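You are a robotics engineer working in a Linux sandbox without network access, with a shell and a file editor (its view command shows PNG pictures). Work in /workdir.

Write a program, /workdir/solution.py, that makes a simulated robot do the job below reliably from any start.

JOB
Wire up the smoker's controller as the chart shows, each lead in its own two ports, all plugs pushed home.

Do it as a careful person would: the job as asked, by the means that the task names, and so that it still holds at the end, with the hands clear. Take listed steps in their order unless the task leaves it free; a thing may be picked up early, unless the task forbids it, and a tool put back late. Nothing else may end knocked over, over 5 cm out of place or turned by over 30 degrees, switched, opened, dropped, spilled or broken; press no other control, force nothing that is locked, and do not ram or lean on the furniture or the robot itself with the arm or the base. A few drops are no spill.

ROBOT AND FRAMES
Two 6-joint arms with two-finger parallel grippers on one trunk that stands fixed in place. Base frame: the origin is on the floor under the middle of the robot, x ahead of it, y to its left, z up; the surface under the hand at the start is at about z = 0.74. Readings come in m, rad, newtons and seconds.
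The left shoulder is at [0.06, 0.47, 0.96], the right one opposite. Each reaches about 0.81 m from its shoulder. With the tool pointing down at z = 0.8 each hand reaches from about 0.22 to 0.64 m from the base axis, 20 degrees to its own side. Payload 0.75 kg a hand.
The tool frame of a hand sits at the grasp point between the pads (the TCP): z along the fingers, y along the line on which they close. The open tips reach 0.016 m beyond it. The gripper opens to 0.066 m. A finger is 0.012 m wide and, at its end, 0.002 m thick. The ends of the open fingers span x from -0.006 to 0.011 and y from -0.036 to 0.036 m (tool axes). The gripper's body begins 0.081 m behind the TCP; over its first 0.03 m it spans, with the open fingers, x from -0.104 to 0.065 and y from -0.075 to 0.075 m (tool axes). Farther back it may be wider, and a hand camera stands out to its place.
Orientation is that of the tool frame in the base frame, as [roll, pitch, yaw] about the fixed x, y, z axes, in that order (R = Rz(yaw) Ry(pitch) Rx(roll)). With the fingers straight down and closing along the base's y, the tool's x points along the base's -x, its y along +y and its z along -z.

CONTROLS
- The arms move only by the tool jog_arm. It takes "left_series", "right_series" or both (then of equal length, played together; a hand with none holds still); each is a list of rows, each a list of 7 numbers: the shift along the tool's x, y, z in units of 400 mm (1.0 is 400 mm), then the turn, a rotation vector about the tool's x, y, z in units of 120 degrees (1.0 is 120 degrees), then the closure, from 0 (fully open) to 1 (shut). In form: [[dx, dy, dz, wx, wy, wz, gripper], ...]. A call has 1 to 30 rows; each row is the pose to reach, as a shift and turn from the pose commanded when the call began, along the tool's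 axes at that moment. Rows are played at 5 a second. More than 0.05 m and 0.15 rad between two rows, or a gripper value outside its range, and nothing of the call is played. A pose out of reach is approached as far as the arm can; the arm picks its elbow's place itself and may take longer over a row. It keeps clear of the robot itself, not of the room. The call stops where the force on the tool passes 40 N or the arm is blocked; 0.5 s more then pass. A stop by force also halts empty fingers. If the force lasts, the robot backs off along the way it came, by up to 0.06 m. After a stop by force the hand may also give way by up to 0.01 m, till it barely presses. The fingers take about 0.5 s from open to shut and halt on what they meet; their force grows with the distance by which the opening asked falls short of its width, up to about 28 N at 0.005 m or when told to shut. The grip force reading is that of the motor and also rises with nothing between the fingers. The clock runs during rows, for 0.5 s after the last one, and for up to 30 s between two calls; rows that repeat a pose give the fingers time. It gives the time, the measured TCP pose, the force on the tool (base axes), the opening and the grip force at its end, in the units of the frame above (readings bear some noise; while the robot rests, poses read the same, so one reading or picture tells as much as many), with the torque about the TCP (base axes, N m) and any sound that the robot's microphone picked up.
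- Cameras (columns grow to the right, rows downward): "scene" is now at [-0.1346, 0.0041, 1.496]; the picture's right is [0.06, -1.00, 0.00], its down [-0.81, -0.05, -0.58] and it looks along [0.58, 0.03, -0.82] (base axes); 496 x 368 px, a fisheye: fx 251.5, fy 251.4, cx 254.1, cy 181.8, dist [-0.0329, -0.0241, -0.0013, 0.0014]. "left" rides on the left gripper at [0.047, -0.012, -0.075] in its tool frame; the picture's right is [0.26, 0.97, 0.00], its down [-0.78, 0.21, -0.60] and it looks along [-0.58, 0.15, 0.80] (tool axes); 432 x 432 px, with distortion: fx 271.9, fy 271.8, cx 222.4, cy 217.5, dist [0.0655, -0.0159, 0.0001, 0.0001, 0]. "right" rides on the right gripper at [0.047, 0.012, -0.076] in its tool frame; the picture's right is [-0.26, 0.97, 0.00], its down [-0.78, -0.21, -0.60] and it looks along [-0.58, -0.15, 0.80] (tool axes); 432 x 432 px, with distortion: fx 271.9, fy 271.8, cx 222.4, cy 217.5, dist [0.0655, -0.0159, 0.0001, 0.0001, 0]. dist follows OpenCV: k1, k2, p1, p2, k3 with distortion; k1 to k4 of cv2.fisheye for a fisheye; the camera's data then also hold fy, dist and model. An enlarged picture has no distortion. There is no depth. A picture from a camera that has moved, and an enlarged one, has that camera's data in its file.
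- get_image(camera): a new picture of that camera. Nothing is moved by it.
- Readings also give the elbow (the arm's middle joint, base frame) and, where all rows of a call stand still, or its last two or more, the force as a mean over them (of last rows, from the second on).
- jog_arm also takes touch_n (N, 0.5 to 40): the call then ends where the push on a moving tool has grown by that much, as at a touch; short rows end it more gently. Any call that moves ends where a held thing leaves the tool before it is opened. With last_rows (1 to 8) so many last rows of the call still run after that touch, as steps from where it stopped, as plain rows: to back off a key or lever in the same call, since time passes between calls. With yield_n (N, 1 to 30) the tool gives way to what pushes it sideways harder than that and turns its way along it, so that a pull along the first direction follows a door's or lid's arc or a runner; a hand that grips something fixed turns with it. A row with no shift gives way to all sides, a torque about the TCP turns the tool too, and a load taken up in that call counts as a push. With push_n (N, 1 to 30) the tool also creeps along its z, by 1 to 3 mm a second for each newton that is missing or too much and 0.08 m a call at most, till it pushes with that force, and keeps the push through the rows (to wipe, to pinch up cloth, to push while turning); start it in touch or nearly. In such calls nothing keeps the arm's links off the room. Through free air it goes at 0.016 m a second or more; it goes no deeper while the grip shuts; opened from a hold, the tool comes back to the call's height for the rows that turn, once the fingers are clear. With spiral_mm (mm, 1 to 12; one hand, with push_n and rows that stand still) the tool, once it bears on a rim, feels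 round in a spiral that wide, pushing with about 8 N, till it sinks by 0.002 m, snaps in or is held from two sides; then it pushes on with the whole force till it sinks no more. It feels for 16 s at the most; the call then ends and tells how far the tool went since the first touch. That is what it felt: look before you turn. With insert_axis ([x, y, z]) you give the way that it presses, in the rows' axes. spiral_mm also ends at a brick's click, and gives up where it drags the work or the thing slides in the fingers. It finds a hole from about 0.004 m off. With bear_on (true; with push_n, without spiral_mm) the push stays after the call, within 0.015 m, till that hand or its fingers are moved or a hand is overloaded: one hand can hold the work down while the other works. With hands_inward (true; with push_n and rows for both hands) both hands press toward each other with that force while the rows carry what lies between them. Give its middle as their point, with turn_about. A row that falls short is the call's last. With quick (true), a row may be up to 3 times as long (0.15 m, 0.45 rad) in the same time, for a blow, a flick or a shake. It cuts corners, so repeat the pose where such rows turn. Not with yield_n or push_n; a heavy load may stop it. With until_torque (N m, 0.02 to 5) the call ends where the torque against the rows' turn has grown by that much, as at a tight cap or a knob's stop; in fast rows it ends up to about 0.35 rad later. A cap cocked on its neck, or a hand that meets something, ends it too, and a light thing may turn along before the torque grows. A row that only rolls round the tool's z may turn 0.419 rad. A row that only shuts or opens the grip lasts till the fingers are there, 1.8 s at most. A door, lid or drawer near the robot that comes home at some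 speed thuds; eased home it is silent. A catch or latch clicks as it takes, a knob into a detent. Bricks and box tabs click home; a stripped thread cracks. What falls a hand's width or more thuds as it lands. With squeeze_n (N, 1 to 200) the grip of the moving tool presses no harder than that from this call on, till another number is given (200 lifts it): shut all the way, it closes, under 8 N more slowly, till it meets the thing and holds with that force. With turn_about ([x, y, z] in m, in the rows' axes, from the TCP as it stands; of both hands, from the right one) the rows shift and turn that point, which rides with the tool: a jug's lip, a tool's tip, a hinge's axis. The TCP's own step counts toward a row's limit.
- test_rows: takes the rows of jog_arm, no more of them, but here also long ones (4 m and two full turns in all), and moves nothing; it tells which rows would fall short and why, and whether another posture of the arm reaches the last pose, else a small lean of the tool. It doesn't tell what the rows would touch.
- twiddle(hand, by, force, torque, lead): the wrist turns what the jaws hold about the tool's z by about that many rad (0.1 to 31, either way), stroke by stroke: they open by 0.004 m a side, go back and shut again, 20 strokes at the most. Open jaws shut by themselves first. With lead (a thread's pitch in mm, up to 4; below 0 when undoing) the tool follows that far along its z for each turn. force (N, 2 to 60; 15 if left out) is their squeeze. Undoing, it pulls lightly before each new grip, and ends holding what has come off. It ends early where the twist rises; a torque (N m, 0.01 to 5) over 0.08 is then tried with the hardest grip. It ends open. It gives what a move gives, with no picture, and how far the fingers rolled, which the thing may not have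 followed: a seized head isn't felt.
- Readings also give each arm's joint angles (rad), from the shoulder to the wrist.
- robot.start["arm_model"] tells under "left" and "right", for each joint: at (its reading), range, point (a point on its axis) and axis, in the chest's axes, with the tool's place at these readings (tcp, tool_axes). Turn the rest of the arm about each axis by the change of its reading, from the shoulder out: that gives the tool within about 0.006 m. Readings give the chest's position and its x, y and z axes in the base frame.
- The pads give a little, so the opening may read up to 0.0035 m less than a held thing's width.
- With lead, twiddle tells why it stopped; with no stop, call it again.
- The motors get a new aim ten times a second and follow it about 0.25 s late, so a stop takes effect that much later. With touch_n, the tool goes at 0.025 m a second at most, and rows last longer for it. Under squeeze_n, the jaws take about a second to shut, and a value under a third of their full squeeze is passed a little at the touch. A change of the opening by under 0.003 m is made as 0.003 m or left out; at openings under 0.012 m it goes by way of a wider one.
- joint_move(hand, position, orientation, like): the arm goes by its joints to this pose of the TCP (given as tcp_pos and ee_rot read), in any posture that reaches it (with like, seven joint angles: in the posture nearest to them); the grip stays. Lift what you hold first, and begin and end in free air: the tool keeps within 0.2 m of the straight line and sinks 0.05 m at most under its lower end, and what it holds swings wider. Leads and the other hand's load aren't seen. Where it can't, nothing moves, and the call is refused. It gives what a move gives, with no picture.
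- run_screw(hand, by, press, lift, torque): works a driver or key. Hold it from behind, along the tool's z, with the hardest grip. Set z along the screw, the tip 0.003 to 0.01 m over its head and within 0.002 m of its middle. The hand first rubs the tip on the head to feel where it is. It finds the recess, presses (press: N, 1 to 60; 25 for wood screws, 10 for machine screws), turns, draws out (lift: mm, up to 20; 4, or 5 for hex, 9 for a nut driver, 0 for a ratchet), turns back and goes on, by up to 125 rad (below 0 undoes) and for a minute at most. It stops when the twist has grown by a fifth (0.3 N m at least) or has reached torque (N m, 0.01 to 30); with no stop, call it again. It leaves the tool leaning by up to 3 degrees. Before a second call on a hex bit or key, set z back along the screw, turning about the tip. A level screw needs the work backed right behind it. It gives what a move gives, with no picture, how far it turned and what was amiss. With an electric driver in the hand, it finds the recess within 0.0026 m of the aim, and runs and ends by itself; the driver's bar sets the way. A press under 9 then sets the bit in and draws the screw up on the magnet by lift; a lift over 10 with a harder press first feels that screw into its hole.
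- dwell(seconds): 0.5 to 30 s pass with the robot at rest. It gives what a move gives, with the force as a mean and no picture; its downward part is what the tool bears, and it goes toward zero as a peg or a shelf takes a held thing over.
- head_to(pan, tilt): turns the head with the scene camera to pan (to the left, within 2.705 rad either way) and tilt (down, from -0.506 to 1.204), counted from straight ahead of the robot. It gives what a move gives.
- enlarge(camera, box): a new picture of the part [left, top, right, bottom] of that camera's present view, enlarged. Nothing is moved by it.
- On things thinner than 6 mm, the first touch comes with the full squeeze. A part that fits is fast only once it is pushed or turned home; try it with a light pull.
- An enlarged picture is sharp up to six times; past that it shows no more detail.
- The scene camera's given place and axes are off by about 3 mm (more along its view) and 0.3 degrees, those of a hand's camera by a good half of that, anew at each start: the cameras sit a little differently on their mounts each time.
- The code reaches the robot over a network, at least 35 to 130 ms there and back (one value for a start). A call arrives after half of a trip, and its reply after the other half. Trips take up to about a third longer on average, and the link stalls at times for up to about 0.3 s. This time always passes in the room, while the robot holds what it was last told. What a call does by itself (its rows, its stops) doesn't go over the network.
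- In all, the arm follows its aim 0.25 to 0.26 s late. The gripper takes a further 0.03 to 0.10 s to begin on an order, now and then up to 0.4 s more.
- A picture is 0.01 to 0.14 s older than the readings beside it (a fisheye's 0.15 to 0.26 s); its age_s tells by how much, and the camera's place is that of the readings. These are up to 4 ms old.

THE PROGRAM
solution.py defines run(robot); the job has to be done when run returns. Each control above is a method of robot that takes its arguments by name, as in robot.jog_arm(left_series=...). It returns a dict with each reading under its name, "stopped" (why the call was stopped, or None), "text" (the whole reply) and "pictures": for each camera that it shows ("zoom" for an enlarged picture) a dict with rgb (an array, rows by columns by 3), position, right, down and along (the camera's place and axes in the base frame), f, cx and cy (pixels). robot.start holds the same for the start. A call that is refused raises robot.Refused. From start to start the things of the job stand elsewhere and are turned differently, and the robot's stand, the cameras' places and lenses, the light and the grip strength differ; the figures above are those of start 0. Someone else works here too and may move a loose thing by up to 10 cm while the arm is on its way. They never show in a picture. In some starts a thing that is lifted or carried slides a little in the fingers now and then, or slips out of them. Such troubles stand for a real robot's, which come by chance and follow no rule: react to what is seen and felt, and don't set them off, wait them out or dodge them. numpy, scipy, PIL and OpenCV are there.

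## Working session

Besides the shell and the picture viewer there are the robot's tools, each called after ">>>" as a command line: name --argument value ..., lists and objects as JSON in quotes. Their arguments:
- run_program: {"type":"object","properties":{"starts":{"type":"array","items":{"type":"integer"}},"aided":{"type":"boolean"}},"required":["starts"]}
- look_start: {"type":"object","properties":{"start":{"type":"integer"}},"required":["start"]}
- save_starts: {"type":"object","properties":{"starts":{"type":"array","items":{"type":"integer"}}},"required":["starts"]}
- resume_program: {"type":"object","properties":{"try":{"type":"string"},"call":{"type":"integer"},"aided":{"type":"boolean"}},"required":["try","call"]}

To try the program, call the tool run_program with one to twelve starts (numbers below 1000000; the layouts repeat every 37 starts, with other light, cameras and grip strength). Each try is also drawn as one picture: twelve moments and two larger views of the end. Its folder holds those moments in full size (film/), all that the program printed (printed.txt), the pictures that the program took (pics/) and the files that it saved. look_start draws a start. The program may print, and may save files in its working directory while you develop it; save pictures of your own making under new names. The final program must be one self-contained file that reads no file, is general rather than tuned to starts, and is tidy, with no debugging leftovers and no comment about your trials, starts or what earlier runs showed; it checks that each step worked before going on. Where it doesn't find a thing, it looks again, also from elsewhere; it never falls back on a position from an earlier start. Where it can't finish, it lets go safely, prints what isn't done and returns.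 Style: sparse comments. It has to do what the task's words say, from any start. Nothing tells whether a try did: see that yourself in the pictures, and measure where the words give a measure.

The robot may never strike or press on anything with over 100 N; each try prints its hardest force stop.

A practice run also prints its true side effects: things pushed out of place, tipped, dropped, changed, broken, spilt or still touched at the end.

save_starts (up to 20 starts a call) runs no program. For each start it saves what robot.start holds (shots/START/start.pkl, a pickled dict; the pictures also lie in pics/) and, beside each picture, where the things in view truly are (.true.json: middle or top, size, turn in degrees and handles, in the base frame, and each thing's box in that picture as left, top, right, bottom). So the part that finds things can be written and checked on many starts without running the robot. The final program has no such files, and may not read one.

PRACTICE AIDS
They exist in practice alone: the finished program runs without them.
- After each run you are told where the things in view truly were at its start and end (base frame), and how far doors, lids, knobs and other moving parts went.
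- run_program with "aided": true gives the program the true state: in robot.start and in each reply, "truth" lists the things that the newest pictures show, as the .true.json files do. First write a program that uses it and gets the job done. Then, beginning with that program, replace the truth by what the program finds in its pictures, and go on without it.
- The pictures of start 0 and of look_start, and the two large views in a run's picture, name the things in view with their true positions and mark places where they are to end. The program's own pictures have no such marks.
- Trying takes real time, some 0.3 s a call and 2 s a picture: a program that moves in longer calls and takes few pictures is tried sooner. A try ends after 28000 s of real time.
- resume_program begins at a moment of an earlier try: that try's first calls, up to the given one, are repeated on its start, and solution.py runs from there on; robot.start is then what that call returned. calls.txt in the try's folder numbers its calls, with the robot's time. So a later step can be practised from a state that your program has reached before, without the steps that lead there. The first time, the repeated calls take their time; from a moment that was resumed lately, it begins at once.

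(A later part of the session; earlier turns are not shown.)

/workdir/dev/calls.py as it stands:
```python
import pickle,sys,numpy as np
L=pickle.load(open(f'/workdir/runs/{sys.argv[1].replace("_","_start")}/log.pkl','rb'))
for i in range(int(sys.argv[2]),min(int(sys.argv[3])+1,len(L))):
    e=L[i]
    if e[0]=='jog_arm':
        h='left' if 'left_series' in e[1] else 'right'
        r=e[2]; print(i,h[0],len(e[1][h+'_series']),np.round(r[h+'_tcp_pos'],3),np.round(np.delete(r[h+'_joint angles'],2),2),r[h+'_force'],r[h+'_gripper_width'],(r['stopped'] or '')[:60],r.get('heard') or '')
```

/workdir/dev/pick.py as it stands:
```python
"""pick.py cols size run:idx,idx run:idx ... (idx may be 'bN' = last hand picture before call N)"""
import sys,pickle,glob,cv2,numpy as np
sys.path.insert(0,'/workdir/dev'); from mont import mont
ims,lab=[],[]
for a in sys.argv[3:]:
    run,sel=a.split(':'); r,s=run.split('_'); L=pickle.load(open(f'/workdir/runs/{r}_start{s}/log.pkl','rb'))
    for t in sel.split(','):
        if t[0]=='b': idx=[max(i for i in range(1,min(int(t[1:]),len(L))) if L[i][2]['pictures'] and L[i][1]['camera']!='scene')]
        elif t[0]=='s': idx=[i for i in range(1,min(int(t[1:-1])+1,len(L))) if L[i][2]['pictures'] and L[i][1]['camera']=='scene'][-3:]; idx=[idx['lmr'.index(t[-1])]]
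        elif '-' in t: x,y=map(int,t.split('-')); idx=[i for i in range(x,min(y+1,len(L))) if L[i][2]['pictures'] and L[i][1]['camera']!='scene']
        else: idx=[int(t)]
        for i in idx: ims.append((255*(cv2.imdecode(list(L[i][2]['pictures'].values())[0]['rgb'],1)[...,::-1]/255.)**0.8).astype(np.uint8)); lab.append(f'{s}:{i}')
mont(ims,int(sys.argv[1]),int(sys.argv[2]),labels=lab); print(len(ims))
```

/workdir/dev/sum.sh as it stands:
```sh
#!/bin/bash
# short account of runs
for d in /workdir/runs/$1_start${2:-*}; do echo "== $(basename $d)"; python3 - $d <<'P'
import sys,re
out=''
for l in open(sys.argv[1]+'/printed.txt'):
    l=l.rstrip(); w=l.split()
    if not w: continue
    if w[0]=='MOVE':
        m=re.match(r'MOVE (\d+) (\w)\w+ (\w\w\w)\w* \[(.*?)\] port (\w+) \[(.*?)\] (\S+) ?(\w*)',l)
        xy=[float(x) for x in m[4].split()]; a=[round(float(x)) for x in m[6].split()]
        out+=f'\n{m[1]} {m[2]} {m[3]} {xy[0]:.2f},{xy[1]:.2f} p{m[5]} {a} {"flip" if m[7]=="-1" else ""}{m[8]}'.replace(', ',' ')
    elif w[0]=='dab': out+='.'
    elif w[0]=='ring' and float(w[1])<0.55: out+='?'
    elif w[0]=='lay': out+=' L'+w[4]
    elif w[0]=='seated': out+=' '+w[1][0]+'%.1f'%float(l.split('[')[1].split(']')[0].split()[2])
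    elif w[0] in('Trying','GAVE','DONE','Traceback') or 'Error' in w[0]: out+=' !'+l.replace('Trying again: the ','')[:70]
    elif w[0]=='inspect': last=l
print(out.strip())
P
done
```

View /workdir/pics/m.png

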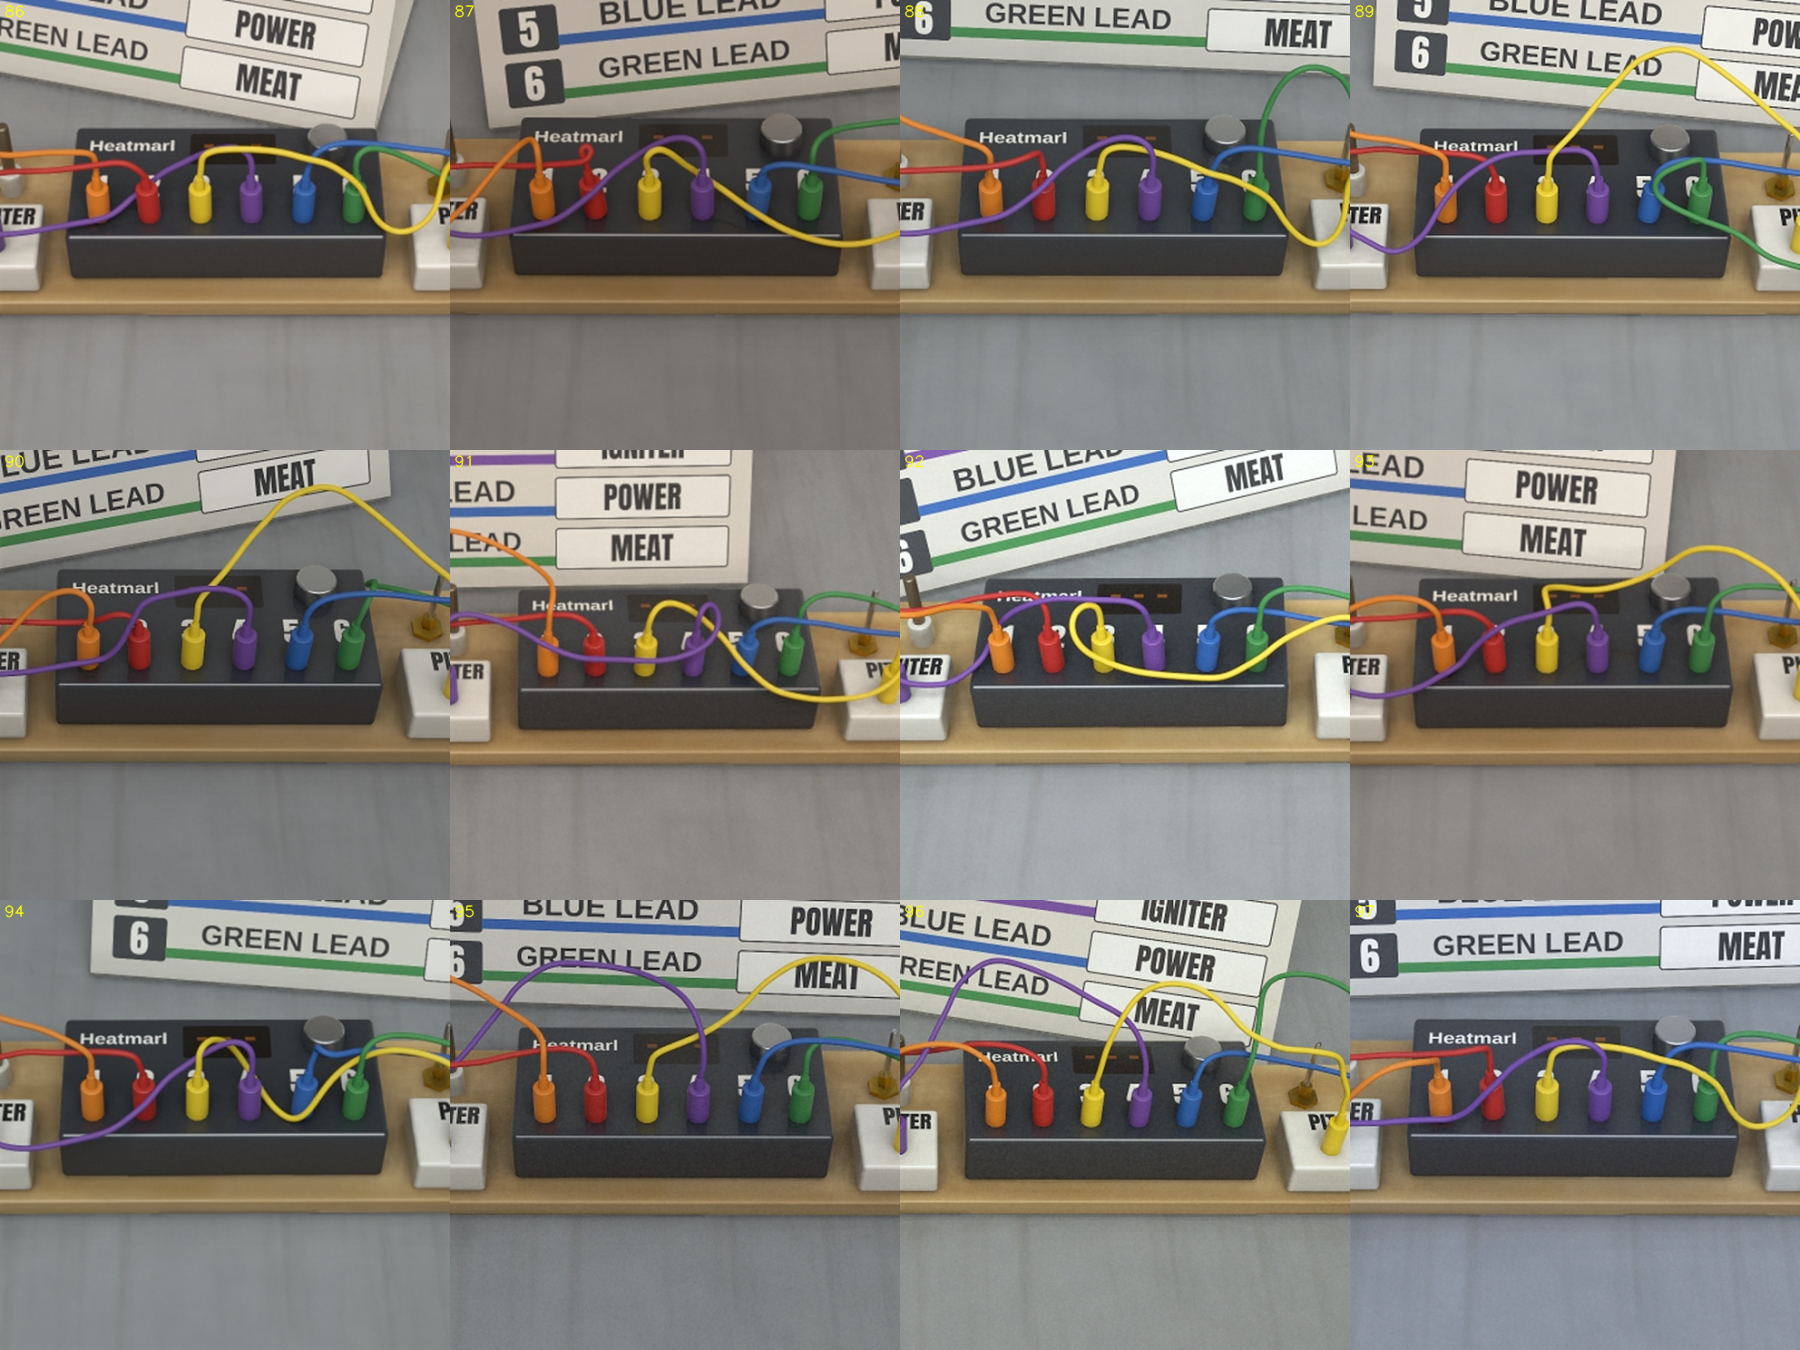

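```bash
cd /workdir; for s in 87 88 90 95 97; do dev/sum.sh 032 $s | grep -B2 -A1 UNPLUG; echo; done; grep -A16 "MOVE 466" runs/032_start96/printed.txt | cut -c1-150; python3 dev/calls.py 032_96 476 505 | cut -c1-100
```

```text
268 r yel 0.40,-0.10 pNone [0 -15 0 0] flip !yellow plug lies otherwise than it seemed.
278 r yel 0.40,-0.10 pNone [-20 0 0 0]  !yellow plug lies otherwise than it seemed.
288 r yel 0.46,0.02 p3 [40 10 -40 20] UNPLUG L0.17?.. T-0.4
340 r yel 0.25,-0.28 p8 [32 0 10 0] . T-0.1

== 032_start88
63 r gre 0.24,-0.49 p4 [40 -30 50 -10]  L0.17.. T-0.2
109 r gre 0.45,-0.27 p4 [40 0 50 -10] UNPLUG L0.17. T-0.7
155 r gre 0.23,-0.12 p11 [40 15 0 0] . T-0.2

417 l pur 0.26,0.13 p9 [32 0 -20 0] . T-0.3
453 r ora 0.29,-0.05 p6 [40 0 20 -40]  L0.17. T2.1
494 l ora 0.46,-0.00 p1 [40 0 40 -20] UNPLUG L0.17.. T-0.2
536 r red 0.46,-0.04 p7 [40 0 0 0] UNPLUG. T0.2
574 l ora 0.27,0.24 p6 [32 15 0 0] . T-0.4 !DONE

== 032_start95
63 r gre 0.30,-0.08 p4 [40 0 40 -20]  L0.17. T2.1
118 r gre 0.50,-0.28 p4 [40 0 -50 10] UNPLUG L0.17. T-0.8
154 r gre 0.34,-0.34 p11 [24 0 0 0] . T-0.3

478 l ora 0.37,0.26 p1 [40 0 40 -20]  L0.17. T-0.2
514 l ora 0.37,0.24 p6 [40 0 0 0] . T2.4
567 l ora 0.47,0.05 p6 [40 0 0 0] UNPLUG????. T0.1 !DONE

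MOVE 466 right orange [ 0.5381 -0.594 ] port None [0. 0. 0. 0.] 1 
 sight 2 0.825 [ 0.5376 -0.5906 0.7507] [ 0.1646 -0.9844 0.062 ]
 sight 3 0.825 [ 0.5374 -0.5908 0.7497] [ 0.1649 -0.986  0.0234]
 sight 3 0.825 [ 0.5376 -0.5909 0.7492] [ 0.1666 -0.986  0.0004]
 down [0. 0. 0.] 0.034 [-0.6084 0.198 -0.0253] [14.7 -3.9 -7.6]
 in hand 1 0.6188 [ 4.2 0.2 10.3] [0.5591 0.0444] 0.0136
 set down 1.3724 [ 0.3949 -0.05  0.7475] [-0.0098 -1.   -0.  ]
survey ora0:0.289/0.137/-162/0.75
 brink [0.0058]
survey ora0:0.303/0.227/144/0.95
 brink [0.0156]
survey ora0:0.376/0.240/126/0.93
 brink [0.09]
MARK 503 t 780
inspect 0:0.69/-0.2 2:0.84/-0.5 7:0.85/-0.0 10:0.72/-0.3 11:0.82/-0.6 9:0.81/-1.0 8:0.82/-0.4 5:0.74/-0.1 4:0.78/-0.8 3:0.79/-0.7
survey ora0:0.408/-0.061/-120/0.93,0.374/0.248/120/0.92
options ora:1.5
476 r 4 [ 0.534 -0.585  0.759] [-0.22  0.76  1.45 -0.04  0.95 -1.99] [11.1, -3.2, -0.2] 0.0136  
477 r 4 [ 0.519 -0.586  0.808] [-0.23  0.62  1.52 -0.04  1.01 -2.  ] [14.6, -3.1, -5.1] 0.0136  
479 r 30 [ 0.422 -0.445  1.097] [ 0.09 -0.28  1.82 -0.05  1.14 -1.14] [-2.8, -1.8, -3.4] 0.0136  
480 r 30 [ 0.405 -0.028  1.094] [ 0.93  0.36  1.06 -0.07  1.18 -0.84] [-9.4, -14.4, -9.1] 0.0136  
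481 r 30 [0.383 0.103 0.958] [ 1.08  0.88  0.59 -0.07  1.21 -0.67] [14.1, 27.4, 3.6] 0.0136  
482 r 25 [ 0.4   -0.049  0.796] [ 0.92  0.87  1.09 -0.06  1.21 -0.67] [-12.5, -15.4, 0.6] 0.0136  
483 r 5 [ 0.396 -0.048  0.758] [ 0.92  0.92  1.11 -0.04  1.12 -0.67] [1.8, 2.6, 6.2] 0.0136  
487 r 30 [0.389 0.053 1.088] [ 1.02  0.55  0.8  -0.04  1.16 -0.68] [-9.8, -17.8, -8.3] 0.0136  
488 r 30 [0.391 0.065 0.987] [ 1.03  0.72  0.78 -0.04  1.18 -0.69] [12.3, 20.2, 2.9] 0.0136  
489 r 20 [ 0.394 -0.046  0.796] [ 0.92  0.86  1.11 -0.04  1.18 -0.69] [-11.6, -13.7, 1.9] 0.0136  
490 r 5 [ 0.398 -0.044  0.758] [ 0.92  0.93  1.1  -0.04  1.12 -0.68] [-9.5, -12.0, 4.0] 0.0136  
494 r 30 [0.392 0.068 1.089] [ 1.03  0.6   0.72 -0.05  1.16 -0.68] [-11.4, -19.8, -10.5] 0.0136  
495 r 30 [0.391 0.064 0.988] [ 1.03  0.71  0.8  -0.05  1.18 -0.68] [13.9, 23.5, 4.9] 0.0136  
496 r 20 [ 0.395 -0.046  0.797] [ 0.92  0.85  1.12 -0.04  1.18 -0.68] [-12.0, -14.5, 2.8] 0.0136  
497 r 5 [ 0.397 -0.046  0.758] [ 0.92  0.93  1.11 -0.04  1.12 -0.68] [-10.9, -13.2, 5.1] 0.0136  
501 r 3 [ 0.398 -0.045  0.757] [ 0.91  0.93  1.1  -0.04  1.11 -0.68] [-9.1, -10.5, 3.8] 0.0296  
502 r 8 [ 0.4   -0.044  0.866] [ 0.91  0.78  1.01 -0.04  1.36 -0.69] [-0.5, -1.5, -7.2] 0.0296  
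503 r 20 [ 0.296 -0.54   1.044] [-0.27 -0.38  2.01 -0.02  1.5  -0.3 ] [10.3, -0.5, 2.5] 0.0296  
```

```bash
cd /workdir; grep -B14 -A8 "seated True.* 2\.[0-9]*\] \[" runs/032_start9[057]/printed.txt | grep -vE "survey|options|sight" | cut -c14-15,28-130
```

```text
t9t- lay None 30 0 0.17 24 14
t9t- in hand 1 0.675 [ 2.9 0.2 11.5] [-0.1 38. ] 0.0136
t9t- ring 0.9439 [0.1304 0.7555 1.0151]
t9t- ring 0.9563 [0.4728 0.8677 0.8638]
t9t- in hand 1 0.6188 [ 3.  0.2 11.3] [-0. 37.4] 0.0136
t9t- dab [0. 0.] [-0.5 0.1 -2.1]
t9t-  push 7 [-0.5 0.1 4.2] [-0.4 -1.1 13.2] 
t9t-  push 11 [-0.5438 0.5183 1.7492] [-3.6 -4.1 22. ] 
t9t-  push 15 [-0.6448 0.5605 1.262 ] [-2.4 -3.2 25.3] 
t9t- in hand 1 0.6125 [ 2.9 0.1 11.2] [-0. 36.4] 0.0136
t9t-  push 12 [-0.3995 0.2031 1.2462] [-5.9 -8.4 22.4] 
t9t-  push 16 [-0.5022 0.3239 0.8708] [-1.9 -1.1 27.4] 
t9t-  push 20 [-0.5911 0.3247 0.2971] [-1.7 -0.6 30.2] snap
t9t- stands 0.7188 [-1.6 -0.2 2.1]
t9t: seated True [-1.6 -0.2 2.1] [ 0.0341 0.0056 -0.9994]
t9t-MARK 488 t 694
t9t-inspect 0:0.81/0.1 2:0.65/-0.0 11:0.81/0.1 10:0.71/-0.0 8:0.86/-0.1 7:0.72/0.6 9:0.86/-0.7 6:0.66/0.7
t9t-MOVE 494 left orange [ 0.4646 -0.0016] port 1 [ 40.  0. 40. -20.] 1 UNPLUG
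t9t- stands 0.7625 [-2.4 0.3 3.7]
t9t- stands 0.7875 [-2.1 0.2 3.4]
t9t- stands 0.8 [-2.  0.3 3.1]
t9t- pull 8 [-0.0207 -0.2532 1.9161] [ -1.4 -1.8 -13. ] 0.0133 

t9t-  push 7 [-1.4 -1.  5.4] [6.6 3.9 8.8] 
t9t-  push 11 [-1.2 -1.2 3.8] [ 7.6 3.3 18.8] 
t9t-  push 15 [-1.4 -1.3 3.6] [ 5.8 4.7 23.9] 
t9t- in hand 1 0.5938 [ 3.7 0.3 11.6] [ 0.3 40.1] 0.0135
t9t-  push 12 [-0.7 -0.4 3.3] [ 2.7 2.8 19.2] 
t9t-  push 16 [-0.7 -0.4 3. ] [ 7.9 5. 22.8] 
t9t-  push 20 [-0.7094 -0.6823 1.4953] [ 5.4 2.3 26.5] 
t9t-  push 24 [-0.8651 -0.8444 1.1898] [ 6.4 3.1 31.3] 
t9t- in hand 7 0.55 [ 3.2 0.4 11.2] [ 0.6 40.8] 0.0135
t9t- stands 0.7438 [ 0.6 -0.1 2.3]
t9t-  push 11 [0.9 0.1 4.2] [ 2.2 0.9 20. ] 
t9t-  push 15 [ 0.4 -0.3 3.4] [ 0.9 0.1 24.2] 
t9t-  push 19 [ 0.6 -0.5 2.6] [ 1.1 1.4 30.2] snap
t9t- stands 0.7875 [ 0.1 -0.3 2.1]
t9t: seated True [ 0.1 -0.3 2.1] [-0.0253 0.0162 -0.9995]
t9t-MARK 114 t 166
t9t-inspect 4:0.71/2.6
t9t-MOVE 118 right green [ 0.4992 -0.2762] port 4 [ 40.  0. -50. 10.] 1 UNPLUG
t9t- stands 0.8125 [ 0.8 -0.6 3.2]
t9t- stands 0.7875 [ 1.2 -0.9 2.9]
t9t- stands 0.7937 [ 1.3 -1.  2.8]
t9t- pull 8 [1.4 0.4 4. ] [ -6.8 -3.9 -11.7] 0.0138 

t9t-  push 7 [ 0.3 -0.  4.4] [ 0.6 0. 11.3] 
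t9t-  push 11 [ 0.5901 -0.1042 1.5476] [-0.4 -2. 20.7] 
t9t-  push 15 [ 0.4825 -0.1301 1.0966] [-2.2 5.3 24.8] 
t9t- in hand 1 0.6438 [ 4.6 -0.1 12.5] [-0. 38.5] 0.0135
t9t-  push 12 [-0.0529 -0.0862 1.6728] [-3.1 1.4 21.7] 
t9t-  push 16 [ 0.2388 -0.2465 1.0165] [-5.4 3.9 29. ] 
t9t-  push 20 [ 0.1431 -0.132  0.9176] [-4.9 8.2 32.2] 
t9t-  push 24 [-0.0099 -0.2617 0.4964] [-0.9 -2.8 36.9] 
t9t- in hand 1 0.6188 [ 4.3 -0.1 12.3] [-0.4 38.1] 0.0135
t9t- stands 0.6937 [-1.2 -0.  2.9]
t9t-  push 11 [ 0.6 -1.  4. ] [ 4.8 -11.2 19.1] 
t9t-  push 15 [ 0.5 -0.7 3.5] [-4.8 8.8 26.5] 
t9t-  push 19 [-0.4 -1.1 2.3] [-3.8 3.6 30. ] snap
t9t- stands 0.8 [-1.4 0.  2.4]
t9t: seated True [-1.4 0.  2.4] [ 0.0165 -0.0007 -0.9999]
t9t-MARK 561 t 792
t9t-inspect 0:0.77/0.4 2:0.64/0.5 1:0.84/0.3 11:0.64/-0.1 10:0.73/-0.8 8:0.87/-0.5 7:0.73/0.8 9:0.83/-0.6
t9t-MOVE 567 left orange [0.4688 0.0473] port 6 [40. 0. 0. 0.] 1 UNPLUG
t9t- stands 0.75 [-1.9 -0.5 3.8]
t9t- stands 0.7562 [-1.6 -0.1 3.4]
t9t- stands 0.7312 [-1.6 -0.1 3.6]
t9t- pull 8 [ 4. -3.7 20.9] [-0.3 -1.4 -7.2] 0.0135 pop
```

```bash
cd /workdir; python3 dev/pick.py 5 380 032_90:475-490,b500 032_95:92-115,b124 032_97:540-562,b573
```

```text
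13
```

View /workdir/pics/m.png

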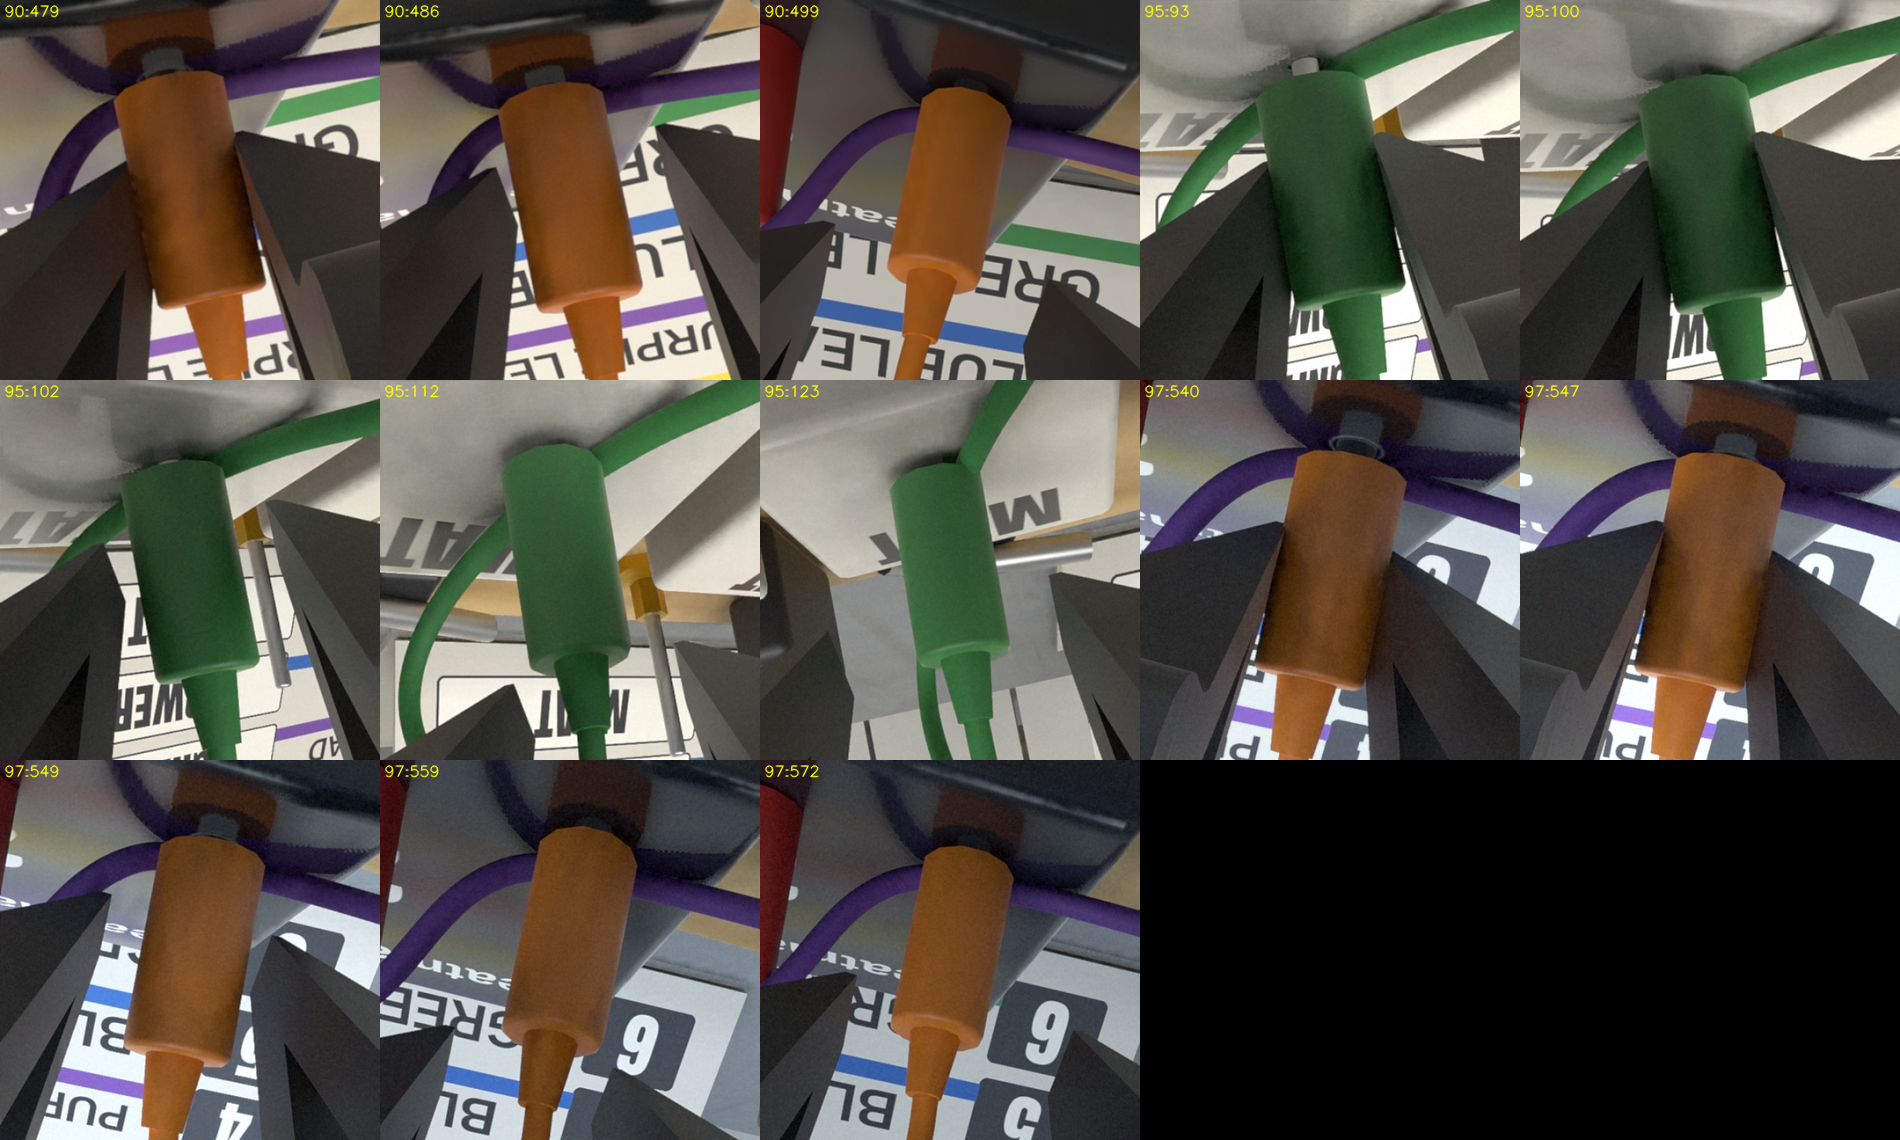

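```bash
cd /workdir; ls; wc -l src/*.py; cat dev/build.sh; cat dev/main.py; cat dev/rec.py
```

```text
__pycache__
dev
pics
runs
shots
solution.py
src
src_021
src_022
src_025
src_029
src_030
src_032
start0
  154 src/01_geom.py
   94 src/02_view.py
   86 src/03_board.py
  122 src/04_locate.py
  174 src/05_plugs.py
   62 src/06_chart.py
  197 src/07_arm.py
  376 src/08_plan.py
  701 src/09_job.py
 1966 total
#!/bin/bash
cd /workdir; cat src/0*.py dev/rec.py "$@" > solution.py; python3 -m py_compile solution.py && echo built

RESUME = None
def run(robot):
    rec = Rec(robot); job = None
    try:
        if RESUME:
            rec.n0 = RESUME[1]
            job = restore(f'/workdir/runs/{RESUME[0]}/state_{RESUME[1]}.pkl', rec)
        else:
            job = Job(rec)
            job.prepare()
        job.wire()
        print('DONE')
    except Trouble as t:
        print('GAVE UP', t); job.let_go(); job.report()
    finally:
        rec.save()
        print('\n' * 2100)

# ---- dev only: recording and replay
import pickle as _pk, os as _os
class Rec:
    n0 = 0
    def __init__(s, robot, replay=None, upto=0):
        s.robot, s.Refused, s.log, s.queue = robot, getattr(robot, 'Refused', KeyError), [], []
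        if replay:
            old = _pk.load(open(replay, 'rb'))
            s.log.append(old[0]); s.start = s.unpack(old[0][2]); s.queue = old[1:1 + upto]
        else:
            s.start = robot.start; s.log.append(('start', {}, s.pack(robot.start)))
    def pack(s, r):
        r = dict(r); r['pictures'] = {k: dict(p, rgb=cv2.imencode('.png', p['rgb'])[1]) for k, p in r.get('pictures', {}).items()}; return r
    def unpack(s, r):
        r = dict(r); r['pictures'] = {k: dict(p, rgb=cv2.imdecode(p['rgb'], 1)) for k, p in r['pictures'].items()}; return r
    def __getattr__(s, name):
        def call(**k):
            if s.queue:
                e = s.queue.pop(0); assert e[0] == name, ('replay mismatch', len(s.log), e[0], name)
                s.log.append(e); return s.unpack(e[2])
            if s.robot is None: raise SystemExit('end of replay')
            r = getattr(s.robot, name)(**k); s.log.append((name, k, s.pack(r))); return r
        return call
    @property
    def n(s): return len(s.log) - 1 + s.n0
    def save(s): _pk.dump(s.log, open('log.pkl', 'wb'))
def say(*a):
    print(*[np.array2string(np.asarray(x, float), precision=4 if np.abs(x).max() < 2 else 1, suppress_small=True, max_line_width=200).replace('  ', ' ') if isinstance(x, (np.ndarray, list, float, np.floating)) else x for x in a], flush=True)
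_MINE = ('Job', 'Arm', 'Board', 'Room', 'View', 'Plug', 'Grip', 'Move')
class _Save(_pk.Pickler):
    def persistent_id(s, o):
        if isinstance(o, Rec): return 'ROBOT'
        if isinstance(o, type) and o.__name__ in _MINE: return o.__name__
def mark(job):
    if not isinstance(job.robot, Rec) or job.robot.robot is None: return
    n = max(i for i, e in enumerate(job.robot.log) if e[0] in ('jog_arm', 'dwell', 'head_to', 'start')) + job.robot.n0
    sheets = job.board.sheets; job.board.sheets = {z: np.uint8(np.round(v)) for z, v in sheets.items()}
    keep, job.mishaps = job.mishaps, None
    with open(f'state_{n}.pkl', 'wb') as f: _Save(f).dump(job)
    job.mishaps = keep
    job.board.sheets = sheets; print('MARK', n, 't', round(job.robot.log[n - job.robot.n0][2].get('time', 0)), flush=True)
def restore(path, robot):
    class _Load(_pk.Unpickler):
        def persistent_load(s, k): return robot if k == 'ROBOT' else globals()[k]
    job = _Load(open(path, 'rb')).load(); job.board.sheets = {z: np.float32(v) for z, v in job.board.sheets.items()}
    job.mishaps = (Trouble, robot.Refused, ValueError, cv2.error)
    for k, v in dict(raked=[], sought=[], sighted={}, seatings=[0] * 12, heights={}).items(): job.__dict__.setdefault(k, v)
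    for a in job.arms.values(): a.__dict__.setdefault('upset', False)
    return job
```

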